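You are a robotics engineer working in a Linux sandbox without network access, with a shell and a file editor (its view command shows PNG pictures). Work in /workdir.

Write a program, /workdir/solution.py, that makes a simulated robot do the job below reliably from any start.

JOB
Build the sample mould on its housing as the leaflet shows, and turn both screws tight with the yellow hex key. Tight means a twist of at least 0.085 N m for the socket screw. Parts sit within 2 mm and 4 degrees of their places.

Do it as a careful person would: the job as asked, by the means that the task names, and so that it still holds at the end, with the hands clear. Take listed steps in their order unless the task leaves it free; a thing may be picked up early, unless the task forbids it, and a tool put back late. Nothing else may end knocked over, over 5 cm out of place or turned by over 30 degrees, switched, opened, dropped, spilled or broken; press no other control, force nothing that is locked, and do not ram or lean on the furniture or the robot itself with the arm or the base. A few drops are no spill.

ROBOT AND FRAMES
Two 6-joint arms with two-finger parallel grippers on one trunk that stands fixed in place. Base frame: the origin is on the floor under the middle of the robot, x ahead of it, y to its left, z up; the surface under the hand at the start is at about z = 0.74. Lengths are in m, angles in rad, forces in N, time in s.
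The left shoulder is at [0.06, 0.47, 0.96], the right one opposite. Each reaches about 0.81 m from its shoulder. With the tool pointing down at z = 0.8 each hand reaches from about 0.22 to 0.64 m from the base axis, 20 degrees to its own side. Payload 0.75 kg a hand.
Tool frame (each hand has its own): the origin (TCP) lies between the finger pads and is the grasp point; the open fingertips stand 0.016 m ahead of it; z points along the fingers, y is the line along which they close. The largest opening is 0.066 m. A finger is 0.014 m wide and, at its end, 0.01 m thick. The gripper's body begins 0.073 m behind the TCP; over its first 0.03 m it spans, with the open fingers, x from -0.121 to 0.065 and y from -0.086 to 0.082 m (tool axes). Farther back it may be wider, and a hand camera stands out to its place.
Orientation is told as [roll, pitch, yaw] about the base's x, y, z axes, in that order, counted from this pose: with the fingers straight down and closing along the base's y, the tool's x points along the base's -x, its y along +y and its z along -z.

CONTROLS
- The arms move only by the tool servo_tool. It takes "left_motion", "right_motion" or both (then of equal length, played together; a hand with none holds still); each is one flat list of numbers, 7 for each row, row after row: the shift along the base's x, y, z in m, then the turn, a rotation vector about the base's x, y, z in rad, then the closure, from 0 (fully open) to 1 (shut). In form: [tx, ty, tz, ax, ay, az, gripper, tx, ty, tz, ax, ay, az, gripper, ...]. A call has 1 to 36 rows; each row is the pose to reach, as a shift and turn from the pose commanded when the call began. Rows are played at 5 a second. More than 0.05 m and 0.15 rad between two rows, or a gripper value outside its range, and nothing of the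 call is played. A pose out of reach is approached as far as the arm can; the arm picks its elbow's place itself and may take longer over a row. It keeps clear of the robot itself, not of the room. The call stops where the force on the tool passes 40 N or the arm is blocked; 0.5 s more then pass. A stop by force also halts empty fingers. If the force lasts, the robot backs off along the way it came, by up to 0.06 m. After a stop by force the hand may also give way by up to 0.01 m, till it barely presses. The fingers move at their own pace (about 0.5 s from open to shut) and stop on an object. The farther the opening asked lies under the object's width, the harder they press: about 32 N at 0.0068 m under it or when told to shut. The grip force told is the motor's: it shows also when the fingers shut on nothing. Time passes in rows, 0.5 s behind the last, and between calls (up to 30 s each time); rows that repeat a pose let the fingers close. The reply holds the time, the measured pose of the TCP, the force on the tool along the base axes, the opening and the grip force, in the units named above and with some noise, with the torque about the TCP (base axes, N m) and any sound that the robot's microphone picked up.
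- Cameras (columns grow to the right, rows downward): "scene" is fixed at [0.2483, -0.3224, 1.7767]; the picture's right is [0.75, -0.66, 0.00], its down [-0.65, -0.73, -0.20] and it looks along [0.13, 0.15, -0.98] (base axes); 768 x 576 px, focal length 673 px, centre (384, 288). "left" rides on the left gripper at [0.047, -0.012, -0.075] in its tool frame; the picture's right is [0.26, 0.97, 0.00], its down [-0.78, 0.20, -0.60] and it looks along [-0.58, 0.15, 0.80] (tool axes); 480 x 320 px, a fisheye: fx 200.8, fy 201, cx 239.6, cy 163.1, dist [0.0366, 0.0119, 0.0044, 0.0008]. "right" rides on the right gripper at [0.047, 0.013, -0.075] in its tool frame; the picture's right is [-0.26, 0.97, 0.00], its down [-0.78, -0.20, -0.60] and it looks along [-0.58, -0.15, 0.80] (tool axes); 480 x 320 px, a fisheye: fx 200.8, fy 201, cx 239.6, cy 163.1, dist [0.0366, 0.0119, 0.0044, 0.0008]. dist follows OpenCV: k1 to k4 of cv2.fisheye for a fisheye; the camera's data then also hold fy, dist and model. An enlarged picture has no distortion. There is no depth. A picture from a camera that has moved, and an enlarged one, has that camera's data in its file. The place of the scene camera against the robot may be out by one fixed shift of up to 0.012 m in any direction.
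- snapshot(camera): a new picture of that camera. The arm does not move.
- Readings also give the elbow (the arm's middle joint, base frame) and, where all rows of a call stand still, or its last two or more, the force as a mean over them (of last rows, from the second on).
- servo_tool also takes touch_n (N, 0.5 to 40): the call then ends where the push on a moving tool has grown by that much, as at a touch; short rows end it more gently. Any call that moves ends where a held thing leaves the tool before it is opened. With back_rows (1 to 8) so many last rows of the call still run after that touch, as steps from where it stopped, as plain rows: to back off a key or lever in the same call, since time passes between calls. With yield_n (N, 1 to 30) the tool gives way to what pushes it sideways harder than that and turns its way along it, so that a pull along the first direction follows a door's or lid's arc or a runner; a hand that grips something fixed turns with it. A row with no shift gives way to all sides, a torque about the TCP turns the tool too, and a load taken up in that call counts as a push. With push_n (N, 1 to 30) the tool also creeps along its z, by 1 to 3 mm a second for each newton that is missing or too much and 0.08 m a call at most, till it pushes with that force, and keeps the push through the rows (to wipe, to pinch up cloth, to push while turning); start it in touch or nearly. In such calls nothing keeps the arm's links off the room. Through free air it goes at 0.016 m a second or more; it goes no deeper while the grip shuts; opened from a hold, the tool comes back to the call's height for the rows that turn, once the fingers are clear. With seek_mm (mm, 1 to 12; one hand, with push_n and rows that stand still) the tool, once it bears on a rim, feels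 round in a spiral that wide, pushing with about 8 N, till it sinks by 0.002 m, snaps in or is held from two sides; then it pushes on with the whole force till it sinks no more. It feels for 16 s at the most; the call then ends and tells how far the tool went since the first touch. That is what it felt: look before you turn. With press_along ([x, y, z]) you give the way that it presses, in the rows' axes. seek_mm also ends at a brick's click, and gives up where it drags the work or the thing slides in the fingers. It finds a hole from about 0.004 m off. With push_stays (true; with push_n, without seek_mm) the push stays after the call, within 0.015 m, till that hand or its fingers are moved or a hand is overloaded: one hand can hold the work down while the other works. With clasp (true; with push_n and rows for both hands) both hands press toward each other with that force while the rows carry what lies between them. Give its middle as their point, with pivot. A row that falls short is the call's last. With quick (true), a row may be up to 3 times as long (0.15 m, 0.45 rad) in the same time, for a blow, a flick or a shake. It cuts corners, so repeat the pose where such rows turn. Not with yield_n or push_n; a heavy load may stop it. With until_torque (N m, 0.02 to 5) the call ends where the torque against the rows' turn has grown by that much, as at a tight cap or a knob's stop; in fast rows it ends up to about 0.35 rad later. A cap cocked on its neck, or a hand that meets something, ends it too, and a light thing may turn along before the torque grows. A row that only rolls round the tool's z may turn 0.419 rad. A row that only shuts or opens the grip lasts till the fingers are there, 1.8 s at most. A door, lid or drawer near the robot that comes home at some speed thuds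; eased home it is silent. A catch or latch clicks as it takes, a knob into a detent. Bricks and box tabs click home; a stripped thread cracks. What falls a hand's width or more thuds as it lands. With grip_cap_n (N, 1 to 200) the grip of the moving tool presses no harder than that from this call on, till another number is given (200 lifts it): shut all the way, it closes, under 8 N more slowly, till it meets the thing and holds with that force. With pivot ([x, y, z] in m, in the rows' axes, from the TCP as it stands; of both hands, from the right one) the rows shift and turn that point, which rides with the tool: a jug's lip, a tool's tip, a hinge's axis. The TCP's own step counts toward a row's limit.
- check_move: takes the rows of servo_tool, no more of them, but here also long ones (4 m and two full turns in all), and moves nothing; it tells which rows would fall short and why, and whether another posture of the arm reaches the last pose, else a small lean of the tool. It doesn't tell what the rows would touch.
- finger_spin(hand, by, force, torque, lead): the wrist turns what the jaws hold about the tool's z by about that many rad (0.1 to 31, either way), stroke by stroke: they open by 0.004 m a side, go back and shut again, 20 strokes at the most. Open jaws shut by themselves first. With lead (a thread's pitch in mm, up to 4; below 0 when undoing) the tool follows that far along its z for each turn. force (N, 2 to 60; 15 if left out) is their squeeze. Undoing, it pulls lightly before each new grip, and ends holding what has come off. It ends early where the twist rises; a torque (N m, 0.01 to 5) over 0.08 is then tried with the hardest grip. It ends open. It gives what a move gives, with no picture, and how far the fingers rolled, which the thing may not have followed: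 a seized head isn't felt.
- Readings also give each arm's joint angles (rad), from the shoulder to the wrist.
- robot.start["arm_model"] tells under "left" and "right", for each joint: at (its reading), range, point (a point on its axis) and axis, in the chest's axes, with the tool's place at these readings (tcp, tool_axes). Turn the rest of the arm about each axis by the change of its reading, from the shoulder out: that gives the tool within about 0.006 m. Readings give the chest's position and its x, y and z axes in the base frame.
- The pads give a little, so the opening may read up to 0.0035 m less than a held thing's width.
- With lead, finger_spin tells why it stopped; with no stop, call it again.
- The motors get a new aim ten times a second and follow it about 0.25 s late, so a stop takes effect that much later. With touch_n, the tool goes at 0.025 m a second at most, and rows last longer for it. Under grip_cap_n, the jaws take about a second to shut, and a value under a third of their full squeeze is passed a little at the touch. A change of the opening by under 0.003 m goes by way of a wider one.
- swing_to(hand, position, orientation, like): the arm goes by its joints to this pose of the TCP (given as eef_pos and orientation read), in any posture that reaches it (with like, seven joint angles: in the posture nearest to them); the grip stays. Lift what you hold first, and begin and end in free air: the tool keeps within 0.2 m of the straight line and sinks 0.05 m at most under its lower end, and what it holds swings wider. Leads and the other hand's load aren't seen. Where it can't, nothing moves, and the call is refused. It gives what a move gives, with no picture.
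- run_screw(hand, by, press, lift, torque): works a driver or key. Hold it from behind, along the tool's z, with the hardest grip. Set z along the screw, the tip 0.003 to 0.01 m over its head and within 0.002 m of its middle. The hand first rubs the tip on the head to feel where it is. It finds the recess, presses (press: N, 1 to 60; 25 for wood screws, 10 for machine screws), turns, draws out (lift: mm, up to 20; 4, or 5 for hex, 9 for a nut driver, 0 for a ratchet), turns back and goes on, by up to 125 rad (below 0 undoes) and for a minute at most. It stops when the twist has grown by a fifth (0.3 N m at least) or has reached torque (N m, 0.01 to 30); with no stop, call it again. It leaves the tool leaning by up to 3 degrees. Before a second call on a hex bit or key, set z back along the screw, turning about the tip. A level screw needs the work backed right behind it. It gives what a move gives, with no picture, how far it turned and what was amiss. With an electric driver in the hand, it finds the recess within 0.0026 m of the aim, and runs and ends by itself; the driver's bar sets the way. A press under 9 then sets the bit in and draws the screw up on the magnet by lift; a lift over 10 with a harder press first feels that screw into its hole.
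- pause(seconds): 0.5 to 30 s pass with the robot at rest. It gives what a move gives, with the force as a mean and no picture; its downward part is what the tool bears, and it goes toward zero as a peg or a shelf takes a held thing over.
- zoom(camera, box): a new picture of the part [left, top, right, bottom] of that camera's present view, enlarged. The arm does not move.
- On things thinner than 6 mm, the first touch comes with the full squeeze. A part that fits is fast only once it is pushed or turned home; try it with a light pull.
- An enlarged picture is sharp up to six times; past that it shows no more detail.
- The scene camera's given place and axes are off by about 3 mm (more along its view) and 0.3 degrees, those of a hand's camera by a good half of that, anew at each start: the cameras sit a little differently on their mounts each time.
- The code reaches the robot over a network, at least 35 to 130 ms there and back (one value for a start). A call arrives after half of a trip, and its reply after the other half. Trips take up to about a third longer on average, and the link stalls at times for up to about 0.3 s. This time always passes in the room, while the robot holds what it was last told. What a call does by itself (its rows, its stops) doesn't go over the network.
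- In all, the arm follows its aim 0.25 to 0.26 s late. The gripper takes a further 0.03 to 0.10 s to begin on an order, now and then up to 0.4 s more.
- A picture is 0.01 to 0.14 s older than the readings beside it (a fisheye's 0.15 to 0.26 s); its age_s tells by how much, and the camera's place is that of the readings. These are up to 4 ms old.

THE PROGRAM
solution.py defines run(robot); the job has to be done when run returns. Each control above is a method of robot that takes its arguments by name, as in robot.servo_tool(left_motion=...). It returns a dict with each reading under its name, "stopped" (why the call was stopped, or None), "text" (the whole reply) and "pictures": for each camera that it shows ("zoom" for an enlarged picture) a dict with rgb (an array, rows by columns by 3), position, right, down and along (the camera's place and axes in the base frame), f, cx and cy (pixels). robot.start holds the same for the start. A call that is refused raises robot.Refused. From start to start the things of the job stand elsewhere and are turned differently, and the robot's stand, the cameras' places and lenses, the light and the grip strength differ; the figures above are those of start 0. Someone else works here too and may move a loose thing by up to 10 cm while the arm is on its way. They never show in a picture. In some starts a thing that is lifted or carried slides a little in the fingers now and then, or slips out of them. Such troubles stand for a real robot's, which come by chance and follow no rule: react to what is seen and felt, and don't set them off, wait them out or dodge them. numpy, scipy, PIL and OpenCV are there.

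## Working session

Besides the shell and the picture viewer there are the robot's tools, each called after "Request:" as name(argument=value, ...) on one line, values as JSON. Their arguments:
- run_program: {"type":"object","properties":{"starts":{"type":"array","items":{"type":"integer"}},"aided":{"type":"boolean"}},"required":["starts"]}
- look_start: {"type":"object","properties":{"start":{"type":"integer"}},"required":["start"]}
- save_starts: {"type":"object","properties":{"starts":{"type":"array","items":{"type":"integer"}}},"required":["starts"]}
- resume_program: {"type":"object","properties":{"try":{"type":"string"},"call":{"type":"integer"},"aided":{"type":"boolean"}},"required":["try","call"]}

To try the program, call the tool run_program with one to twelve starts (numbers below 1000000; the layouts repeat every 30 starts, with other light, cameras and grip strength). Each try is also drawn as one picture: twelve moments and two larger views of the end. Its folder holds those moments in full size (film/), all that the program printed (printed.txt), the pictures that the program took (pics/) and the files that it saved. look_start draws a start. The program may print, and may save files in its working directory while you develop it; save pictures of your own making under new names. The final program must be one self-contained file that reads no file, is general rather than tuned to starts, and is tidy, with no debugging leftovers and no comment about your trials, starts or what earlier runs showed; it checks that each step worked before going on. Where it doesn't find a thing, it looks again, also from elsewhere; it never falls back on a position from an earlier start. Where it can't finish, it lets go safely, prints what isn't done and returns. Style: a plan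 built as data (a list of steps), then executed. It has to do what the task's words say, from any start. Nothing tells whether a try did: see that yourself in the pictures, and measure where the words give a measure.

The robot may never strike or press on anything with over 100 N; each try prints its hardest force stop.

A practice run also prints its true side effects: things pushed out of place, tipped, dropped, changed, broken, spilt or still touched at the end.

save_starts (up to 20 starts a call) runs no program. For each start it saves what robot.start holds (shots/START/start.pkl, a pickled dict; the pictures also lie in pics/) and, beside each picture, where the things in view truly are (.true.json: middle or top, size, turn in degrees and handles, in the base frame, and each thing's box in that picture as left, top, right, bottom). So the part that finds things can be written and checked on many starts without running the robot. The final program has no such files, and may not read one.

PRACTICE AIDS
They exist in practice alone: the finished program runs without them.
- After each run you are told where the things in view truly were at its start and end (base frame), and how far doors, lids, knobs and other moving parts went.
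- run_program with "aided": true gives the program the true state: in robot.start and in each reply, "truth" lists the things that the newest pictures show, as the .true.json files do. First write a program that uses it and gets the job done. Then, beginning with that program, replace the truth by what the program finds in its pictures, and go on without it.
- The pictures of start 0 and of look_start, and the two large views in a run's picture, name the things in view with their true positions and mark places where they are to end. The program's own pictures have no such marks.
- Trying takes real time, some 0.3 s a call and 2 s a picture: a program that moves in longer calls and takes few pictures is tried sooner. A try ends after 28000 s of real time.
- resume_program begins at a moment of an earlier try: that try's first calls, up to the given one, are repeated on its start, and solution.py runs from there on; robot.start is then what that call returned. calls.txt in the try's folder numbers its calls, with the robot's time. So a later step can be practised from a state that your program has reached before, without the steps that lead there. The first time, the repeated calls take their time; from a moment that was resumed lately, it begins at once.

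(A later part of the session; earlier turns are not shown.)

Request:
run_program(starts=[20,21,22,23,24,901,906,913])

```text
start 20: the program crashed; ended at 100 s after 44 calls; force stops 0; side effects: none; picture: runs/031_start20/film.png
truly, at the start (base frame, m): ejector plate middle [0.332, -0.262, 0.745], turned 34.0 degrees; retainer plate middle [0.337, 0.101, 0.745], turned 101.0 degrees; core plate middle [0.582, -0.048, 0.75], turned 86.0 degrees; core insert middle [0.592, -0.178, 0.748], turned -41.0 degrees; cavity plate middle [0.636, -0.603, 0.75], turned -39.0 degrees; sprue bush middle [0.616, -0.364, 0.753], turned 101.0 degrees; ejector pin middle [0.33, -0.045, 0.78], turned -90.0 degrees; return spring middle [0.35, -0.408, 0.754], turned 45.0 degrees; ejector pin middle [0.33, -0.082, 0.78], turned -90.0 degrees; return spring middle [0.353, 0.108, 0.764], turned -161.0 degrees; socket screw middle [0.432, -0.532, 0.75], turned -114.0 degrees; socket screw middle [0.245, -0.532, 0.75], turned 35.0 degrees
truly, at the end (base frame, m): ejector plate middle [0.332, -0.262, 0.745], turned 34.0 degrees; retainer plate middle [0.337, 0.101, 0.745], turned 101.0 degrees; core plate middle [0.582, -0.048, 0.75], turned 86.0 degrees; core insert middle [0.592, -0.178, 0.748], turned -41.0 degrees; cavity plate middle [0.636, -0.603, 0.75], turned -39.0 degrees; sprue bush middle [0.616, -0.364, 0.753], turned 101.0 degrees; ejector pin middle [0.33, -0.045, 0.78], turned -90.0 degrees; return spring middle [0.35, -0.408, 0.754], turned 45.0 degrees; ejector pin middle [0.33, -0.082, 0.78], turned -90.0 degrees; return spring middle [0.353, 0.108, 0.764], turned -161.0 degrees; socket screw middle [0.432, -0.532, 0.75], turned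 -114.0 degrees; socket screw middle [0.245, -0.532, 0.75], turned 35.0 degrees; t-handle hex key middle [0.42, -0.63, 0.796], turned -90.0 degrees
Traceback (most recent call last):
  File "solution.py", line 2913, in run
    try: _main(Spy(robot))
         ~~~~~^^^^^^^^^^^^
  File "solution.py", line 2767, in run
    if not carry_out(fitter, step):
           ~~~~~~~~~^^^^^^^^^^^^^^
  File "solution.py", line 2911, in carry_out
    ok = _carry_out(fitter, step); checkpoint(fitter, str([s.title for s in PLAN].index(step.title))); dump(); return ok
  File "solution.py", line 2946, in _carry_out
    go += 1; step.action(fitter, *step.arguments); return True
             ~~~~~~~~~~~^^^^^^^^^^^^^^^^^^^^^^^^^
  File "solution.py", line 2334, in mount
    self.fill(each)
    ~~~~~~~~~^^^^^^
  File "solution.py", line 2342, in fill
    hop = self.fetch(seat)
  File "solution.py", line 2282, in fetch
    hop = self.bring_nearer(seat)
  File "solution.py", line 2275, in bring_nearer
    self.pick(thing, chain[0])
    ~~~~~~~~~^^^^^^^^^^^^^^^^^
  File "solution.py", line 2168, in pick
    self.take_hold(thing, hop)
    ~~~~~~~~~~~~~~^^^^^^^^^^^^
  File "solution.py", line 2158, in take_hold
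    grip = self.reach_for(thing, hop)
  File "solution.py", line 2136, in reach_for
    self.inspect(arm, thing, afresh=True)
    ~~~~~~~~~~~~^^^^^^^^^^^^^^^^^^^^^^^^^
  File "solution.py", line 2059, in inspect
    self.reconsider(thing, view)
    ~~~~~~~~~~~~~~~^^^^^^^^^^^^^
  File "solution.py", line 2079, in reconsider
    wide = max((judge(T, 1) for T in [known] + [levelled(thing.kind, known)] * thing.leans), key=lambda v: v.score)
                                               ~~~~~~~~~~~~~~~~~~~~~~~~~~~~~~^~~~~~~~~~~~~
TypeError: can't multiply sequence by non-int of type 'numpy.bool'

start 21: the program crashed; ended at 153 s after 87 calls; force stops 0; side effects: none; picture: runs/031_start21/film.png
truly, at the start (base frame, m): ejector plate middle [0.473, 0.155, 0.745], turned -8.0 degrees; retainer plate middle [0.319, 0.226, 0.745], turned 28.0 degrees; core plate middle [0.48, 0.307, 0.75], turned 140.0 degrees; core insert middle [0.334, 0.017, 0.748], turned 76.0 degrees; cavity plate middle [0.521, -0.369, 0.75], turned -65.0 degrees; sprue bush middle [0.392, -0.159, 0.752], turned -175.0 degrees; ejector pin middle [0.28, 0.155, 0.78], turned -90.0 degrees; return spring middle [0.217, 0.008, 0.754], turned -13.0 degrees; ejector pin middle [0.28, 0.118, 0.78], turned -90.0 degrees; return spring middle [0.429, 0.156, 0.764], turned -137.0 degrees; socket screw middle [0.345, -0.02, 0.75], turned -16.0 degrees; socket screw middle [0.411, -0.229, 0.75], turned 30.0 degrees
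truly, at the end (base frame, m): ejector plate middle [0.473, 0.155, 0.745], turned -8.0 degrees; retainer plate middle [0.319, 0.226, 0.745], turned 28.0 degrees; core plate middle [0.48, 0.307, 0.75], turned 140.0 degrees; core insert middle [0.334, 0.017, 0.748], turned 76.0 degrees; cavity plate middle [0.521, -0.369, 0.75], turned -65.0 degrees; sprue bush middle [0.392, -0.159, 0.752], turned -175.0 degrees; ejector pin middle [0.28, 0.155, 0.78], turned -90.0 degrees; return spring middle [0.217, 0.008, 0.754], turned -13.0 degrees; ejector pin middle [0.28, 0.118, 0.78], turned -90.0 degrees; return spring middle [0.272, 0.293, 0.754], turned -91.0 degrees; socket screw middle [0.345, -0.02, 0.75], turned -16.0 degrees; socket screw middle [0.411, -0.229, 0.75], turned 30.0 degrees; leaflet middle [0.699, -0.022, 0.873], turned -104.0 degrees; t-handle hex key middle [0.37, -0.43, 0.796], turned -90.0 degrees; rust guard can middle [0.83, 0.4, 0.831], turned -78.0 degrees
Traceback (most recent call last):
  File "solution.py", line 2913, in run
    try: _main(Spy(robot))
         ~~~~~^^^^^^^^^^^^
  File "solution.py", line 2767, in run
    if not carry_out(fitter, step):
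           ~~~~~~~~~^^^^^^^^^^^^^^
  File "solution.py", line 2911, in carry_out
    ok = _carry_out(fitter, step); checkpoint(fitter, str([s.title for s in PLAN].index(step.title))); dump(); return ok
  File "solution.py", line 2946, in _carry_out
    go += 1; step.action(fitter, *step.arguments); return True
             ~~~~~~~~~~~^^^^^^^^^^^^^^^^^^^^^^^^^
  File "solution.py", line 2334, in mount
    self.fill(each)
    ~~~~~~~~~^^^^^^
  File "solution.py", line 2342, in fill
    hop = self.fetch(seat)
  File "solution.py", line 2282, in fetch
    hop = self.bring_nearer(seat)
  File "solution.py", line 2275, in bring_nearer
    self.pick(thing, chain[0])
    ~~~~~~~~~^^^^^^^^^^^^^^^^^
  File "solution.py", line 2168, in pick
    self.take_hold(thing, hop)
    ~~~~~~~~~~~~~~^^^^^^^^^^^^
  File "solution.py", line 2158, in take_hold
    grip = self.reach_for(thing, hop)
  File "solution.py", line 2136, in reach_for
    self.inspect(arm, thing, afresh=True)
    ~~~~~~~~~~~~^^^^^^^^^^^^^^^^^^^^^^^^^
  File "solution.py", line 2059, in inspect
    self.reconsider(thing, view)
    ~~~~~~~~~~~~~~~^^^^^^^^^^^^^
  File "solution.py", line 2079, in reconsider
    wide = max((judge(T, 1) for T in [known] + [levelled(thing.kind, known)] * thing.leans), key=lambda v: v.score)
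                                               ~~~~~~~~~~~~~~~~~~~~~~~~~~~~~~^~~~~~~~~~~~~
TypeError: can't multiply sequence by non-int of type 'numpy.bool'

start 22: the program crashed; ended at 176 s after 69 calls; force stops 0; side effects: none; picture: runs/031_start22/film.png
truly, at the start (base frame, m): ejector plate middle [0.235, 0.253, 0.745], turned 56.0 degrees; retainer plate middle [0.33, 0.035, 0.745], turned 166.0 degrees; core plate middle [0.48, -0.011, 0.75], turned 142.0 degrees; core insert middle [0.302, -0.358, 0.748], turned -60.0 degrees; cavity plate middle [0.262, -0.272, 0.75], turned 1.0 degrees; sprue bush middle [0.333, -0.447, 0.753], turned 60.0 degrees; ejector pin middle [0.23, 0.005, 0.78], turned -90.0 degrees; return spring middle [0.319, -0.007, 0.754], turned -75.0 degrees; ejector pin middle [0.23, -0.032, 0.78], turned -90.0 degrees; return spring middle [0.249, -0.194, 0.754], turned -29.0 degrees; socket screw middle [0.413, -0.477, 0.75], turned -39.0 degrees; socket screw middle [0.439, -0.363, 0.75], turned -114.0 degrees; t-handle hex key middle [0.32, -0.58, 0.796], turned -90.0 degrees; leaflet middle [0.691, -0.256, 0.873], turned -94.0 degrees
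truly, at the end (base frame, m): ejector plate middle [0.235, 0.253, 0.745], turned 56.0 degrees; retainer plate middle [0.33, 0.035, 0.745], turned 166.0 degrees; core plate middle [0.48, -0.011, 0.75], turned 142.0 degrees; core insert middle [0.302, -0.358, 0.748], turned -60.0 degrees; cavity plate middle [0.262, -0.272, 0.75], turned 1.0 degrees; sprue bush middle [0.333, -0.447, 0.753], turned 60.0 degrees; ejector pin middle [0.23, 0.005, 0.78], turned -90.0 degrees; return spring middle [0.319, -0.007, 0.754], turned -75.0 degrees; ejector pin middle [0.23, -0.032, 0.78], turned -90.0 degrees; return spring middle [0.249, -0.194, 0.754], turned -29.0 degrees; socket screw middle [0.413, -0.477, 0.75], turned -39.0 degrees; socket screw middle [0.439, -0.363, 0.75], turned -114.0 degrees; t-handle hex key middle [0.32, -0.58, 0.796], turned -90.0 degrees
Traceback (most recent call last):
  File "solution.py", line 2913, in run
    try: _main(Spy(robot))
         ~~~~~^^^^^^^^^^^^
  File "solution.py", line 2767, in run
    if not carry_out(fitter, step):
           ~~~~~~~~~^^^^^^^^^^^^^^
  File "solution.py", line 2911, in carry_out
    ok = _carry_out(fitter, step); checkpoint(fitter, str([s.title for s in PLAN].index(step.title))); dump(); return ok
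  File "solution.py", line 2946, in _carry_out
    go += 1; step.action(fitter, *step.arguments); return True
             ~~~~~~~~~~~^^^^^^^^^^^^^^^^^^^^^^^^^
  File "solution.py", line 2334, in mount
    self.fill(each)
    ~~~~~~~~~^^^^^^
  File "solution.py", line 2342, in fill
    hop = self.fetch(seat)
  File "solution.py", line 2282, in fetch
    hop = self.bring_nearer(seat)
  File "solution.py", line 2275, in bring_nearer
    self.pick(thing, chain[0])
    ~~~~~~~~~^^^^^^^^^^^^^^^^^
  File "solution.py", line 2168, in pick
    self.take_hold(thing, hop)
    ~~~~~~~~~~~~~~^^^^^^^^^^^^
  File "solution.py", line 2158, in take_hold
    grip = self.reach_for(thing, hop)
  File "solution.py", line 2136, in reach_for
    self.inspect(arm, thing, afresh=True)
    ~~~~~~~~~~~~^^^^^^^^^^^^^^^^^^^^^^^^^
  File "solution.py", line 2059, in inspect
    self.reconsider(thing, view)
    ~~~~~~~~~~~~~~~^^^^^^^^^^^^^
  File "solution.py", line 2079, in reconsider
    wide = max((judge(T, 1) for T in [known] + [levelled(thing.kind, known)] * thing.leans), key=lambda v: v.score)
                                               ~~~~~~~~~~~~~~~~~~~~~~~~~~~~~~^~~~~~~~~~~~~
TypeError: can't multiply sequence by non-int of type 'numpy.bool'

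start 23: the program crashed; ended at 170 s after 65 calls; force stops 0; side effects: none; picture: runs/031_start23/film.png
truly, at the start (base frame, m): ejector plate middle [0.37, -0.037, 0.745], turned -72.0 degrees; retainer plate middle [0.529, -0.096, 0.745], turned 135.0 degrees; core plate middle [0.575, 0.085, 0.75], turned 11.0 degrees; core insert middle [0.247, -0.359, 0.748], turned 129.0 degrees; cavity plate middle [0.631, -0.604, 0.75], turned -156.0 degrees; sprue bush middle [0.322, -0.307, 0.753], turned -12.0 degrees; ejector pin middle [0.28, -0.045, 0.78], turned -90.0 degrees; return spring middle [0.244, 0.061, 0.754], turned 12.0 degrees; ejector pin middle [0.28, -0.082, 0.78], turned -90.0 degrees; return spring middle [0.564, -0.01, 0.754], turned 136.0 degrees; socket screw middle [0.402, -0.641, 0.75], turned 70.0 degrees; socket screw middle [0.57, -0.502, 0.75], turned -152.0 degrees; t-handle hex key middle [0.37, -0.63, 0.796], turned -90.0 degrees
truly, at the end (base frame, m): ejector plate middle [0.37, -0.037, 0.745], turned -72.0 degrees; retainer plate middle [0.529, -0.096, 0.745], turned 135.0 degrees; core plate middle [0.575, 0.085, 0.75], turned 11.0 degrees; core insert middle [0.247, -0.359, 0.748], turned 129.0 degrees; cavity plate middle [0.631, -0.604, 0.75], turned -156.0 degrees; sprue bush middle [0.322, -0.307, 0.753], turned -12.0 degrees; ejector pin middle [0.28, -0.045, 0.78], turned -90.0 degrees; return spring middle [0.244, 0.061, 0.754], turned 12.0 degrees; ejector pin middle [0.28, -0.082, 0.78], turned -90.0 degrees; return spring middle [0.564, -0.01, 0.754], turned 136.0 degrees; socket screw middle [0.402, -0.641, 0.75], turned 70.0 degrees; socket screw middle [0.57, -0.502, 0.75], turned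 -152.0 degrees; leaflet middle [0.738, -0.277, 0.873], turned -80.0 degrees
Traceback (most recent call last):
  File "solution.py", line 2913, in run
    try: _main(Spy(robot))
         ~~~~~^^^^^^^^^^^^
  File "solution.py", line 2767, in run
    if not carry_out(fitter, step):
           ~~~~~~~~~^^^^^^^^^^^^^^
  File "solution.py", line 2911, in carry_out
    ok = _carry_out(fitter, step); checkpoint(fitter, str([s.title for s in PLAN].index(step.title))); dump(); return ok
  File "solution.py", line 2946, in _carry_out
    go += 1; step.action(fitter, *step.arguments); return True
             ~~~~~~~~~~~^^^^^^^^^^^^^^^^^^^^^^^^^
  File "solution.py", line 2334, in mount
    self.fill(each)
    ~~~~~~~~~^^^^^^
  File "solution.py", line 2342, in fill
    hop = self.fetch(seat)
  File "solution.py", line 2282, in fetch
    hop = self.bring_nearer(seat)
  File "solution.py", line 2275, in bring_nearer
    self.pick(thing, chain[0])
    ~~~~~~~~~^^^^^^^^^^^^^^^^^
  File "solution.py", line 2168, in pick
    self.take_hold(thing, hop)
    ~~~~~~~~~~~~~~^^^^^^^^^^^^
  File "solution.py", line 2158, in take_hold
    grip = self.reach_for(thing, hop)
  File "solution.py", line 2136, in reach_for
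    self.inspect(arm, thing, afresh=True)
    ~~~~~~~~~~~~^^^^^^^^^^^^^^^^^^^^^^^^^
  File "solution.py", line 2059, in inspect
    self.reconsider(thing, view)
    ~~~~~~~~~~~~~~~^^^^^^^^^^^^^
  File "solution.py", line 2079, in reconsider
    wide = max((judge(T, 1) for T in [known] + [levelled(thing.kind, known)] * thing.leans), key=lambda v: v.score)
                                               ~~~~~~~~~~~~~~~~~~~~~~~~~~~~~~^~~~~~~~~~~~~
TypeError: can't multiply sequence by non-int of type 'numpy.bool'

start 24: the program crashed; ended at 217 s after 78 calls; force stops 0; side effects: none; picture: runs/031_start24/film.png
truly, at the start (base frame, m): ejector plate middle [0.261, 0.174, 0.745], turned -111.0 degrees; retainer plate middle [0.356, 0.01, 0.745], turned 8.0 degrees; core plate middle [0.507, 0.094, 0.75], turned 84.0 degrees; core insert middle [0.379, -0.345, 0.748], turned 67.0 degrees; cavity plate middle [0.548, -0.324, 0.75], turned -109.0 degrees; sprue bush middle [0.245, -0.233, 0.753], turned -86.0 degrees; ejector pin middle [0.28, 0.005, 0.78], turned -90.0 degrees; return spring middle [0.322, -0.103, 0.75], turned -90.0 degrees; ejector pin middle [0.28, -0.032, 0.78], turned -90.0 degrees; return spring middle [0.539, -0.113, 0.754], turned -25.0 degrees; socket screw middle [0.198, -0.451, 0.75], turned -113.0 degrees
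truly, at the end (base frame, m): ejector plate middle [0.261, 0.174, 0.745], turned -111.0 degrees; retainer plate middle [0.356, 0.01, 0.745], turned 8.0 degrees; core plate middle [0.507, 0.094, 0.75], turned 84.0 degrees; core insert middle [0.379, -0.345, 0.748], turned 67.0 degrees; cavity plate middle [0.548, -0.324, 0.75], turned -109.0 degrees; sprue bush middle [0.245, -0.233, 0.753], turned -86.0 degrees; ejector pin middle [0.28, 0.005, 0.78], turned -90.0 degrees; return spring middle [0.322, -0.103, 0.75], turned -90.0 degrees; ejector pin middle [0.28, -0.032, 0.78], turned -90.0 degrees; return spring middle [0.539, -0.113, 0.754], turned -25.0 degrees; socket screw middle [0.198, -0.451, 0.75], turned -113.0 degrees; socket screw middle [0.403, -0.6, 0.75], turned 77.0 degrees; t-handle hex key middle [0.37, -0.58, 0.796], turned -90.0 degrees
Traceback (most recent call last):
  File "solution.py", line 2913, in run
    try: _main(Spy(robot))
         ~~~~~^^^^^^^^^^^^
  File "solution.py", line 2767, in run
    if not carry_out(fitter, step):
           ~~~~~~~~~^^^^^^^^^^^^^^
  File "solution.py", line 2911, in carry_out
    ok = _carry_out(fitter, step); checkpoint(fitter, str([s.title for s in PLAN].index(step.title))); dump(); return ok
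  File "solution.py", line 2946, in _carry_out
    go += 1; step.action(fitter, *step.arguments); return True
             ~~~~~~~~~~~^^^^^^^^^^^^^^^^^^^^^^^^^
  File "solution.py", line 2334, in mount
    self.fill(each)
    ~~~~~~~~~^^^^^^
  File "solution.py", line 2342, in fill
    hop = self.fetch(seat)
  File "solution.py", line 2282, in fetch
    hop = self.bring_nearer(seat)
  File "solution.py", line 2275, in bring_nearer
    self.pick(thing, chain[0])
    ~~~~~~~~~^^^^^^^^^^^^^^^^^
  File "solution.py", line 2168, in pick
    self.take_hold(thing, hop)
    ~~~~~~~~~~~~~~^^^^^^^^^^^^
  File "solution.py", line 2158, in take_hold
    grip = self.reach_for(thing, hop)
  File "solution.py", line 2136, in reach_for
    self.inspect(arm, thing, afresh=True)
    ~~~~~~~~~~~~^^^^^^^^^^^^^^^^^^^^^^^^^
  File "solution.py", line 2059, in inspect
    self.reconsider(thing, view)
    ~~~~~~~~~~~~~~~^^^^^^^^^^^^^
  File "solution.py", line 2079, in reconsider
    wide = max((judge(T, 1) for T in [known] + [levelled(thing.kind, known)] * thing.leans), key=lambda v: v.score)
                                               ~~~~~~~~~~~~~~~~~~~~~~~~~~~~~~^~~~~~~~~~~~~
TypeError: can't multiply sequence by non-int of type 'numpy.bool'

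start 901: the program crashed; ended at 103 s after 44 calls; force stops 0; side effects: none; picture: runs/031_start901/film.png
truly, at the start (base frame, m): ejector plate middle [0.346, 0.322, 0.745], turned -133.0 degrees; retainer plate middle [0.429, 0.164, 0.745], turned -141.0 degrees; core plate middle [0.595, 0.175, 0.75], turned 119.0 degrees; core insert middle [0.382, -0.122, 0.748], turned -49.0 degrees; cavity plate middle [0.419, -0.335, 0.75], turned 124.0 degrees; sprue bush middle [0.47, 0.063, 0.753], turned -29.0 degrees; ejector pin middle [0.33, 0.105, 0.78], turned -90.0 degrees; return spring middle [0.286, 0.036, 0.754], turned 99.0 degrees; ejector pin middle [0.33, 0.068, 0.78], turned -90.0 degrees; return spring middle [0.395, 0.072, 0.754], turned 45.0 degrees; socket screw middle [0.497, -0.236, 0.75], turned -119.0 degrees; socket screw middle [0.26, -0.254, 0.75], turned -127.0 degrees; t-handle hex key middle [0.42, -0.48, 0.796], turned -90.0 degrees
truly, at the end (base frame, m): ejector plate middle [0.346, 0.322, 0.745], turned -133.0 degrees; retainer plate middle [0.429, 0.164, 0.745], turned -141.0 degrees; core plate middle [0.595, 0.175, 0.75], turned 119.0 degrees; core insert middle [0.382, -0.122, 0.748], turned -49.0 degrees; cavity plate middle [0.419, -0.335, 0.75], turned 124.0 degrees; sprue bush middle [0.47, 0.063, 0.753], turned -29.0 degrees; ejector pin middle [0.33, 0.105, 0.78], turned -90.0 degrees; return spring middle [0.286, 0.036, 0.754], turned 99.0 degrees; ejector pin middle [0.33, 0.068, 0.78], turned -90.0 degrees; return spring middle [0.395, 0.072, 0.754], turned 45.0 degrees; socket screw middle [0.497, -0.236, 0.75], turned -119.0 degrees; socket screw middle [0.26, -0.254, 0.75], turned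 -127.0 degrees; t-handle hex key middle [0.42, -0.48, 0.796], turned -90.0 degrees; leaflet middle [0.74, -0.229, 0.873], turned -74.0 degrees
Traceback (most recent call last):
  File "solution.py", line 2913, in run
    try: _main(Spy(robot))
         ~~~~~^^^^^^^^^^^^
  File "solution.py", line 2767, in run
    if not carry_out(fitter, step):
           ~~~~~~~~~^^^^^^^^^^^^^^
  File "solution.py", line 2911, in carry_out
    ok = _carry_out(fitter, step); checkpoint(fitter, str([s.title for s in PLAN].index(step.title))); dump(); return ok
  File "solution.py", line 2946, in _carry_out
    go += 1; step.action(fitter, *step.arguments); return True
             ~~~~~~~~~~~^^^^^^^^^^^^^^^^^^^^^^^^^
  File "solution.py", line 2334, in mount
    self.fill(each)
    ~~~~~~~~~^^^^^^
  File "solution.py", line 2342, in fill
    hop = self.fetch(seat)
  File "solution.py", line 2282, in fetch
    hop = self.bring_nearer(seat)
  File "solution.py", line 2275, in bring_nearer
    self.pick(thing, chain[0])
    ~~~~~~~~~^^^^^^^^^^^^^^^^^
  File "solution.py", line 2168, in pick
    self.take_hold(thing, hop)
    ~~~~~~~~~~~~~~^^^^^^^^^^^^
  File "solution.py", line 2158, in take_hold
    grip = self.reach_for(thing, hop)
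  File "solution.py", line 2136, in reach_for
    self.inspect(arm, thing, afresh=True)
    ~~~~~~~~~~~~^^^^^^^^^^^^^^^^^^^^^^^^^
  File "solution.py", line 2059, in inspect
    self.reconsider(thing, view)
    ~~~~~~~~~~~~~~~^^^^^^^^^^^^^
  File "solution.py", line 2079, in reconsider
    wide = max((judge(T, 1) for T in [known] + [levelled(thing.kind, known)] * thing.leans), key=lambda v: v.score)
                                               ~~~~~~~~~~~~~~~~~~~~~~~~~~~~~~^~~~~~~~~~~~~
TypeError: can't multiply sequence by non-int of type 'numpy.bool'

start 906: the program crashed; ended at 110 s after 45 calls; force stops 0; side effects: none; picture: runs/031_start906/film.png
truly, at the start (base frame, m): ejector plate middle [0.573, 0.119, 0.745], turned -17.0 degrees; retainer plate middle [0.463, 0.258, 0.745], turned -24.0 degrees; core plate middle [0.657, 0.297, 0.75], turned 176.0 degrees; core insert middle [0.521, -0.325, 0.748], turned -14.0 degrees; cavity plate middle [0.394, -0.578, 0.75], turned 7.0 degrees; sprue bush middle [0.39, -0.14, 0.753], turned 97.0 degrees; ejector pin middle [0.38, 0.105, 0.78], turned -90.0 degrees; return spring middle [0.41, 0.091, 0.754], turned -8.0 degrees; ejector pin middle [0.38, 0.068, 0.78], turned -90.0 degrees; return spring middle [0.517, 0.209, 0.754], turned -143.0 degrees; socket screw middle [0.504, -0.347, 0.75], turned -53.0 degrees; t-handle hex key middle [0.47, -0.48, 0.796], turned -90.0 degrees
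truly, at the end (base frame, m): ejector plate middle [0.573, 0.119, 0.745], turned -17.0 degrees; retainer plate middle [0.463, 0.258, 0.745], turned -24.0 degrees; core plate middle [0.657, 0.297, 0.75], turned 176.0 degrees; core insert middle [0.521, -0.325, 0.748], turned -14.0 degrees; cavity plate middle [0.394, -0.578, 0.75], turned 7.0 degrees; sprue bush middle [0.39, -0.14, 0.753], turned 97.0 degrees; ejector pin middle [0.38, 0.105, 0.78], turned -90.0 degrees; return spring middle [0.41, 0.091, 0.754], turned -8.0 degrees; ejector pin middle [0.38, 0.068, 0.78], turned -90.0 degrees; return spring middle [0.517, 0.209, 0.754], turned -143.0 degrees; socket screw middle [0.504, -0.347, 0.75], turned -53.0 degrees; leaflet middle [0.836, -0.022, 0.873], turned -83.0 degrees; t-handle hex key middle [0.47, -0.48, 0.796], turned -90.0 degrees; rust guard can middle [0.93, 0.35, 0.831], turned -78.0 degrees
Traceback (most recent call last):
  File "solution.py", line 2913, in run
    try: _main(Spy(robot))
         ~~~~~^^^^^^^^^^^^
  File "solution.py", line 2767, in run
    if not carry_out(fitter, step):
           ~~~~~~~~~^^^^^^^^^^^^^^
  File "solution.py", line 2911, in carry_out
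    ok = _carry_out(fitter, step); checkpoint(fitter, str([s.title for s in PLAN].index(step.title))); dump(); return ok
  File "solution.py", line 2946, in _carry_out
    go += 1; step.action(fitter, *step.arguments); return True
             ~~~~~~~~~~~^^^^^^^^^^^^^^^^^^^^^^^^^
  File "solution.py", line 2334, in mount
    self.fill(each)
    ~~~~~~~~~^^^^^^
  File "solution.py", line 2342, in fill
    hop = self.fetch(seat)
  File "solution.py", line 2282, in fetch
    hop = self.bring_nearer(seat)
  File "solution.py", line 2275, in bring_nearer
    self.pick(thing, chain[0])
    ~~~~~~~~~^^^^^^^^^^^^^^^^^
  File "solution.py", line 2168, in pick
    self.take_hold(thing, hop)
    ~~~~~~~~~~~~~~^^^^^^^^^^^^
  File "solution.py", line 2158, in take_hold
    grip = self.reach_for(thing, hop)
  File "solution.py", line 2136, in reach_for
    self.inspect(arm, thing, afresh=True)
    ~~~~~~~~~~~~^^^^^^^^^^^^^^^^^^^^^^^^^
  File "solution.py", line 2059, in inspect
    self.reconsider(thing, view)
    ~~~~~~~~~~~~~~~^^^^^^^^^^^^^
  File "solution.py", line 2079, in reconsider
    wide = max((judge(T, 1) for T in [known] + [levelled(thing.kind, known)] * thing.leans), key=lambda v: v.score)
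                                               ~~~~~~~~~~~~~~~~~~~~~~~~~~~~~~^~~~~~~~~~~~~
TypeError: can't multiply sequence by non-int of type 'numpy.bool'

start 913: the program crashed; ended at 199 s after 130 calls; force stops 0; side effects: none; picture: runs/031_start913/film.png
truly, at the start (base frame, m): ejector plate middle [0.336, 0.226, 0.745], turned -95.0 degrees; retainer plate middle [0.468, 0.239, 0.745], turned 65.0 degrees; core plate middle [0.568, 0.067, 0.75], turned 43.0 degrees; core insert middle [0.266, -0.136, 0.748], turned 144.0 degrees; cavity plate middle [0.361, -0.202, 0.75], turned -68.0 degrees; sprue bush middle [0.618, -0.237, 0.753], turned -63.0 degrees; ejector pin middle [0.33, 0.055, 0.78], turned -90.0 degrees; return spring middle [0.334, 0.217, 0.764], turned -135.0 degrees; ejector pin middle [0.33, 0.018, 0.78], turned -90.0 degrees; return spring middle [0.599, -0.159, 0.754], turned -139.0 degrees; socket screw middle [0.271, -0.446, 0.75], turned -26.0 degrees; socket screw middle [0.38, -0.301, 0.75], turned 152.0 degrees
truly, at the end (base frame, m): ejector plate middle [0.361, 0.319, 0.745], turned -94.0 degrees; retainer plate middle [0.468, 0.239, 0.745], turned 65.0 degrees; core plate middle [0.568, 0.067, 0.75], turned 43.0 degrees; core insert middle [0.266, -0.136, 0.748], turned 144.0 degrees; cavity plate middle [0.361, -0.202, 0.75], turned -68.0 degrees; sprue bush middle [0.618, -0.237, 0.753], turned -63.0 degrees; ejector pin middle [0.33, 0.055, 0.78], turned -90.0 degrees; return spring middle [0.265, -0.007, 0.754], turned -96.0 degrees; ejector pin middle [0.33, 0.018, 0.78], turned -90.0 degrees; return spring middle [0.599, -0.159, 0.754], turned -139.0 degrees; socket screw middle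 [0.271, -0.446, 0.75], turned -26.0 degrees; socket screw middle [0.38, -0.301, 0.75], turned 152.0 degrees; t-handle hex key middle [0.42, -0.53, 0.796], turned -90.0 degrees
Traceback (most recent call last):
  File "solution.py", line 2913, in run
    try: _main(Spy(robot))
         ~~~~~^^^^^^^^^^^^
  File "solution.py", line 2767, in run
    if not carry_out(fitter, step):
           ~~~~~~~~~^^^^^^^^^^^^^^
  File "solution.py", line 2911, in carry_out
    ok = _carry_out(fitter, step); checkpoint(fitter, str([s.title for s in PLAN].index(step.title))); dump(); return ok
  File "solution.py", line 2946, in _carry_out
    go += 1; step.action(fitter, *step.arguments); return True
             ~~~~~~~~~~~^^^^^^^^^^^^^^^^^^^^^^^^^
  File "solution.py", line 2334, in mount
    self.fill(each)
    ~~~~~~~~~^^^^^^
  File "solution.py", line 2342, in fill
    hop = self.fetch(seat)
  File "solution.py", line 2282, in fetch
    hop = self.bring_nearer(seat)
  File "solution.py", line 2275, in bring_nearer
    self.pick(thing, chain[0])
    ~~~~~~~~~^^^^^^^^^^^^^^^^^
  File "solution.py", line 2168, in pick
    self.take_hold(thing, hop)
    ~~~~~~~~~~~~~~^^^^^^^^^^^^
  File "solution.py", line 2158, in take_hold
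    grip = self.reach_for(thing, hop)
  File "solution.py", line 2136, in reach_for
    self.inspect(arm, thing, afresh=True)
    ~~~~~~~~~~~~^^^^^^^^^^^^^^^^^^^^^^^^^
  File "solution.py", line 2059, in inspect
    self.reconsider(thing, view)
    ~~~~~~~~~~~~~~~^^^^^^^^^^^^^
  File "solution.py", line 2079, in reconsider
    wide = max((judge(T, 1) for T in [known] + [levelled(thing.kind, known)] * thing.leans), key=lambda v: v.score)
                                               ~~~~~~~~~~~~~~~~~~~~~~~~~~~~~~^~~~~~~~~~~~~
TypeError: can't multiply sequence by non-int of type 'numpy.bool'
```

```bash
cd /workdir; cat src/j_handle.py
```

```text
# ---------------------------------------------------------------- taking and putting

IN_HAND = (1.0, 0.15, 1.0), (0.4, 2, 0.4)
SLIDE = (0.7, 0.03, 0.7), (0.1, 1.5, 0.1)
SLIP = (5, 0.1, 5), (0.3, 10, 0.3)
SNATCHED = (2, 1.5, 2), (6, 4, 3)
SPOTS = box_corners(np.arange(0.27, 0.55, 0.045), np.arange(-0.45, 0.36, 0.05), (TABLE,))
Verdict = namedtuple('Verdict', 'score quality T')


def resting(T):
    """The spread of a thing that was put down in this pose."""
    return spread_of((1.5, 1.5, 0.05), (0.1, 0.1, 2), T[:3, :3].T)


def lift_at(kind, T):
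    return min(np.ptp(carry(T, SHAPES[kind].corners)[:, 2]), 0.04) + 0.016


class Changed(Trouble):
    """A close look shows that a part lies otherwise than its grip was planned for."""


class Handler(Surveyor):
    """Takes parts and puts them down."""

    def slides_freely(self, thing, end):
        obstacles = self.obstacles([thing], 0)
        way = [(thing.shape, between(thing.world, end, share)) for share in np.linspace(0.125, 1, 8)]
        return self.on_table(carry(end, thing.shape.corners)) and (
            obstacles.room(way, 0.01) >= 0.7 * obstacles.room([(thing.shape, thing.world)], 0.01) - 0.5 * MM)

    def sources(self, thing):
        """The ways to take a part: as it lies or, if it is too heavy to lift out there, drawn nearer first."""
        where = self.arms, thing.kind, thing.world, self.obstacles([thing], 0), lift_at(thing.kind, thing.world)
        yield Station(*where)
        out = min(((thing.middle - arm.chain.shoulder) * [1, 1, 0] for arm in self.arms), key=norm)
        if thing.kind in HEAVY and not thing.leans and norm(out) > HEAVY_REACH - 0.02:
            for length, turn in product(np.arange(0.02, 0.13, 0.02), (0, 25, -25, 50, -50)):
                slide = -length * rot(UP * turn * DEG) @ unit(out)
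                if norm(out + slide) < HEAVY_REACH - 0.02 and self.slides_freely(thing, shifted(thing.world, slide)):
                    yield Station(*where, slide=slide)
                    return

    def places(self, thing, spots, attitude, yaws, grips, extra=0.0):
        """The stations at those of these spots on the table where a part has room in this attitude."""
        obstacles, stations = self.obstacles([thing], 0), []
        for spot, yaw in product(spots, yaws):
            T = flat(spot, yaw * DEG) @ attitude
            room, corners = obstacles.room([(thing.shape, T)], 0.04), carry(T, thing.shape.corners)
            if room > 0.015 and self.on_table(corners) and corners[:, 0].min() > 0.23:
                stations.append(Station(self.arms, thing.kind, T, obstacles, lift_at(thing.kind, T), grips=grips,
                                        extra=extra + ((0.04 - room) / 0.02) ** 2))
        return stations

    def relays(self, thing, found, grips=None):
        """Free places on the table for a part, upright or lying as it was found."""
        lying = min(attitudes_of(thing.kind), key=lambda attitude: abs(tilt_of(attitude) - tilt_of(found)))
        upright = self.places(thing, SPOTS, np.eye(4), range(0, 180 if PINCHES[thing.kind][0].half else 1, 30), grips)
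        return upright + (self.places(thing, SPOTS, lying, range(0, 360, 30), grips) if tilt_of(lying) > 0.2 else [])

    def chain_to(self, thing, goals):
        relays = None
        for source in self.sources(thing):
            if np.isfinite(source.least).any():
                chain = cheapest_chain(source, [], goals, 17.0)
                if not chain:
                    relays = relays or self.relays(thing, thing.world)
                    chain = cheapest_chain(source, relays, goals)
                if chain:
                    return chain
        return None

    def loose(self):
        return [thing for thing in self.things if thing.parent is None and not thing.fixed]

    def neighbours(self, thing, within):
        """The loose parts near this one, the nearest first."""
        body = Obstacles([(thing.shape, thing.world)], 0)
        rooms = {t: body.room([(t.shape, t.world)], within) for t in self.loose() if t is not thing}
        return sorted((t for t in rooms if rooms[t] < within), key=rooms.get)

    def burdens(self, thing):
        """The parts that lie or lean on this one."""
        return [t for t in self.neighbours(thing, 3 * MM) if t.kind != 'pin' and (
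            t.corners[:, 2].min() > thing.corners[:, 2].min() + 4 * MM or t.leans and 'plate' in t.kind and not thing.leans)]

    def best_shove(self, thing):
        """The push that most cheaply brings a plate to where it can be gripped, and the plate's pose after it."""
        obstacles, lift, best = self.obstacles([thing], 0), lift_at(thing.kind, thing.world), (np.inf, None, None)
        grips, flip = (None, np.eye(4)) if thing.T[2, 2] > 0 else (snatches_of(thing.kind), flip_of(thing.kind))
        for quarter, skew, length in product(range(4), (0, 20, -20), (0.03, 0.055, 0.08, 0.11, 0.14)):
            way = -heading(yaw_of(thing.world) + quarter * np.pi / 2 + skew * DEG)
            end = shifted(turned(thing.world, UP * skew * DEG, thing.middle), length * way)
            if self.slides_freely(thing, end):
                slide = (length + 0.003 + abs(skew) * 0.0005) * way
                rakes = [rake._replace(T=flip @ rake.T) for rake in rakes_of(thing.kind, quarter, skew)]
                cost, hop = Station(self.arms, thing.kind, thing.world, obstacles, lift, (0,), lifted=False,
                                    slide=slide, grips=rakes, pushing=True).best()
                if hop:
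                    cost += 30 * length + abs(skew) / 4 + Station(self.arms, thing.kind, end, obstacles, lift, grips=grips).best()[0]
                    best = min(best, (cost, hop, end), key=lambda option: option[0])
        return best[1:]

    def hop_to_right(self, thing):
        """A hop that brings a tumbled part nearer to lying upright: onto an edge from which it sinks flat, or on end."""
        kind, obstacles = thing.kind, self.obstacles([thing], 0)
        where = self.arms, kind, thing.world, obstacles, lift_at(kind, thing.world)
        source = Station(*where, grips=snatches_of(kind))
        choices = [choice for choice in range(len(source.least)) if source.stop_for(choice)]
        if not choices:
            return None
        grips = [source.grips[g] for g in sorted({choice % len(source.grips) for choice in choices})]
        reach = np.min([np.linalg.norm(SPOTS - self.arms[side].chain.shoulder, axis=1)
                        for side in {choice // len(source.grips) for choice in choices}], 0)
        others = self.obstacles(table=0)
        rooms = [others.room([(thing.shape, flat(spot, yaw)) for yaw in (0, np.pi / 2)], 0.1) for spot in SPOTS]
        spots = SPOTS[np.argsort(0.5 * np.maximum(reach - 0.5, 0) - rooms)[:10]]
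        turns = [((roll * DEG, 0, 0), abs(wrap(roll, 180)) / 7 + 16 * (roll > 90)) for roll in (0, 20, 40, 180, 200, 220)
                 if roll < 90 or thing.leans] + [((0, np.pi / 2, 0), 8)] * int(thing.T[2, 2] < -0.3)
        goals = [place for turn, extra in turns
                 for place in self.places(thing, spots, grounded(kind, turn), range(0, 360, 30), grips, extra)]
        return goals and cheapest_chain(Station(*where, grips=grips), [], goals, 80.0)

    def hop_aside(self, thing, other):
        """A hop that takes a part well away from another."""
        places = [place for place in self.relays(thing, thing.world) if norm(place.T[:3, 3] - other.middle) > 0.15]
        return places and next(filter(None, (cheapest_chain(source, [], places) for source in self.sources(thing))), None)

    def make_way(self, thing):
        """Right a part that has tumbled, shove a plate that can't be gripped, or move what lies on it or hems it in."""
        for other in self.burdens(thing) or [thing] + self.neighbours(thing, 0.09):
            chain = other is not thing and not self.burdens(other) and self.hop_aside(other, thing)
            if not chain and other.kind in BLOCKS and (other.leans or other.T[2, 2] < 0):
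                chain = self.hop_to_right(other)
            if chain:
                self.pick(other, chain[0])
                return self.put(other, chain[0])
            hop, end = self.best_shove(thing) if other is thing and 'plate' in thing.kind and not thing.leans else (None, None)
            if hop:
                return self.shove(thing, hop, end)
        raise Trouble(f'no grip leads the {thing.kind} to its place')

    def inspect(self, arm, thing, afresh=False):
        """Measure a part from the hand, with what lies round it."""
        around = thing.middle + box_corners((-1, 1), (-1, 1), (0,)) * 0.035
        view = self.hand_view(arm, np.vstack([thing.corners, around]))
        if thing is arm.held:
            self.check_hold(thing, [view])
        elif afresh and thing.kind in BLOCKS and thing.parent is None:
            self.reconsider(thing, view)
        if not self.study([view], self.sights(), [thing]):
            if thing is not arm.held:
                self.forget(thing)
            raise Trouble(f'the {thing.kind} is not where it was')

    def reconsider(self, thing, view):
        """A part may lean, lie flat after all, or be the other way up. Go by that if the view agrees better."""
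        known = thing.T

        def judge(guess, freedom):
            thing.T = guess
            fit = self.belief.fit([view], [thing], self.things)
            fit.prior[:6, :6] += freedom * askew(thing, view.node.world[:3, 3], 4, 5, 6)
            T = fit.run(1500).things[0].T
            fit.undo()
            thing.T = known
            return Verdict(fit.support.get(thing, 0) - 0.45 * fit.seen.get(thing, 0) + 3 * T[2, 2], fit.quality(), T)

        near = judge(known, 0)
        wide = max((judge(T, 1) for T in [known] + [levelled(thing.kind, known)] * thing.leans), key=lambda v: v.score)
        flipped = judge(wide.T @ flip_of(thing.kind), 1)
        log('reconsider', thing.kind, [(round(v.score), round(v.quality, 2), round(tilt_of(v.T) / DEG)) for v in (near, wide, flipped)])
        if flipped.score > max(near.score, wide.score) + 2 and flipped.quality > 0.45:
            self.lay(thing, flipped.T)
        elif wide.quality > max(near.quality + 0.07, 0.45):
            self.lay(thing, wide.T)

    def check_hold(self, thing, views):
        """A held thing may have slid in the fingers: search widely, and go by that if the views agree better."""
        self.belief.loosen(thing, self.in_grip(thing, *SLIDE))
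        near = self.belief.fit(views, [thing], self.things).run()
        near.undo()
        wide = self.belief.fit(views, [thing], self.things)
        wide.prior[:6, :6] += self.in_grip(thing, *SLIP)
        slid = wide.run(1500).things[0].T
        wide.undo()
        if wide.quality() > near.quality() + 0.05:
            log('SLID', thing.kind, mmdeg(gap(thing.T, slid)), near.quality(), wide.quality())
            thing.T = slid
            self.belief.enter(thing, self.in_grip(thing, *IN_HAND))

    def has_slid(self, arm, hop, shift, turn):
        """Has the held thing moved in the fingers by more than this, against the grip as it was planned?"""
        step = gap(np.eye(4), arm.held.T @ inv(hop.take.station.T) @ hop.take.tool)
        return norm(step[:3]) > shift or norm(step[3:]) > turn

    def attach(self, arm, thing, grip):
        """The pads have centred the part and turned it square to themselves."""
        planned = inv(grip)
        step = gap(planned, inv(arm.T) @ thing.world)
        middle = carry(inv(arm.T), thing.middle) * [1, 0, 1] + carry(planned, thing.shape.middle) * [0, 1, 0]
        T = nudged(planned, step * [0, 0, 0, 0, 1, 0])
        thing.T, thing.parent = shifted(T, middle - carry(T, thing.shape.middle)), arm
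        across_edges = abs(grip[2, 1]) > 0.1
        arm.held, arm.gripped = thing, arm.width - 4 * MM * across_edges
        self.belief.enter(thing, self.in_grip(thing, *(SNATCHED if across_edges else IN_HAND)))

    def in_grip(self, thing, shift, turn):
        """The spread of a held part that may shift along the tool's axes and turn about the pads."""
        back = inv(thing.T)
        lever = np.eye(6)
        lever[:3, 3:] = np.cross(carry(back, FINGERTIP / 2), np.eye(3)).T
        return lever @ spread_of(shift, turn, back[:3, :3]) @ lever.T

    def detach(self, arm, parent, T, spread):
        thing, arm.held = arm.held, None
        thing.T, thing.parent = T, parent
        self.belief.enter(thing, spread)

    def reach_for(self, thing, hop):
        """Bring the fingers to their place at a part; return that place in the part's axes."""
        arm, station = hop.arm, hop.take.station
        grip = inv(station.T) @ hop.take.tool
        self.open_hand(arm, hop.take.opening)
        self.travel(arm, shifted(thing.world @ grip, UP * station.lift))
        self.belief.loosen(thing, resting(thing.T))
        self.inspect(arm, thing, afresh=True)
        change = gap(station.T, thing.world)
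        if thing.kind in BLOCKS and thing.parent is None and (abs(change[2]) > 3 * MM or norm(change[3:5]) > 4 * DEG):
            raise Changed(f'the {thing.kind} lies otherwise than it seemed')
        arm.glide(shifted(thing.world @ grip, UP * min(station.lift - 0.01, 0.03)), 0.02)
        arm.glide(shifted(thing.world @ grip, UP * 0.006), 0.012)
        self.inspect(arm, thing)
        arm.glide(shifted(thing.world @ grip, UP * MM))
        arm.settle(thing.world @ grip, FINGERTIP, 1.0, 0.8)
        return grip

    def shove(self, thing, hop, end):
        arm, station = hop.arm, hop.take.station
        self.reach_for(thing, hop)
        arm.glide(shifted(arm.T, station.slide), 0.01, free=False)
        thing.T = end
        self.belief.enter(thing, spread_of((6, 6, 0.05), (0.1, 0.1, 6)))
        arm.glide(shifted(arm.T, UP * station.lift), 0.015)
        self.inspect(arm, thing)

    def take_hold(self, thing, hop):
        arm, station = hop.arm, hop.take.station
        grip = self.reach_for(thing, hop)
        arm.grip(max(hop.width - 0.009, 0))
        if not -4.2 * MM < arm.width - hop.width < 2 * MM:
            arm.grip(hop.take.opening)
            arm.glide(shifted(arm.T, UP * station.lift))
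            raise Trouble(f'the {arm.side} hand missed the {thing.kind}')
        self.attach(arm, thing, grip)

    def pick(self, thing, hop):
        arm, station = hop.arm, hop.take.station
        self.take_hold(thing, hop)
        wedged = thing.kind in BLOCKS and not lies_flat(thing.kind, station.T)
        arm.hop = hop
        if station.slide.any():
            arm.glide(shifted(arm.T, station.slide + UP * MM), 0.01, free=False)
        arm.glide(shifted(arm.T, UP * min(station.lift, 0.04)), 0.015)
        if wedged:
            self.withdraw(arm)
        self.inspect(arm, thing)

    def release(self, arm, hop, parent, T, spread):
        self.detach(arm, parent, T, spread)
        arm.grip(hop.give.opening, 0.004)
        arm.glide(shifted(arm.T, UP * hop.give.station.lift), 0.02)

    def put(self, thing, hop, look=True):
        """Set the held part down. If it has turned far in the fingers, it is left to right itself."""
        arm = hop.arm
        goal = hop.give.T @ inv(hop.take.T) @ hop.take.station.T

        def aim(height):
            turn = gap(goal @ inv(thing.T), hop.give.tool)[3:]
            T = turned(goal, unit(turn) * max(norm(turn) - 6 * DEG, 0), carry(goal, thing.shape.middle))
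            lowest = [carry(place, thing.shape.corners)[:, 2].min() for place in (goal, T)]
            return shifted(T, UP * (height + lowest[0] - lowest[1])) @ inv(thing.T)

        self.travel(arm, aim(0.025))
        for height in (0.006, -0.0007):
            if look:
                self.inspect(arm, thing)
            arm.glide(aim(height), 0.01, free=height > 0)
        T = shifted(goal, (thing.middle - carry(goal, thing.shape.middle)) * [1, 1, 0])
        self.release(arm, hop, None, T, resting(T))
        self.inspect(arm, thing, afresh=thing.leans)

    def withdraw(self, arm):
        """Go straight up till the hand and its load are clear of everything."""
        obstacles = self.obstacles()
        for _ in range(12):
            if obstacles.room(arm.bodies(), 0.008) >= 0.008:
                return
            arm.step_to(self.raised(arm, arm.q, 0.011), free=False)

    def put_back(self, arm, look):
        """Set the held part where it was or, if that wasn't the bare table, on a free place."""
        hop, take = arm.hop, arm.hop.take
        give = take._replace(T=shifted(take.T, take.station.slide), tool=shifted(take.tool, take.station.slide))
        if carry(take.T, arm.held.shape.corners)[:, 2].min() > TABLE + 2.5 * MM:
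            places = sorted(self.relays(arm.held, take.station.T, take.station.grips), key=lambda place: place.least[hop.choice])
            give = next(filter(None, (place.stop_for(hop.choice) for place in places)), give)
        self.withdraw(arm)
        self.put(arm.held, hop._replace(give=give), look)

    def let_go(self, arm):
        thing = arm.held
        self.detach(arm, None, thing.world, resting(thing.world))
        self.forget(thing)
        arm.grip(min(arm.width + 0.007, WIDEST), 0.004)

    def free_hand(self, arm):
        """Set down what the hand holds, as gently as may be, and take the hand out of the way."""
        for look in (True, False):
            if arm.held and not arm.emptied:
                with suppress(Trouble):
                    self.put_back(arm, look)
        if arm.held:
            self.let_go(arm)
        self.withdraw(arm)
        self.park(arm)
```

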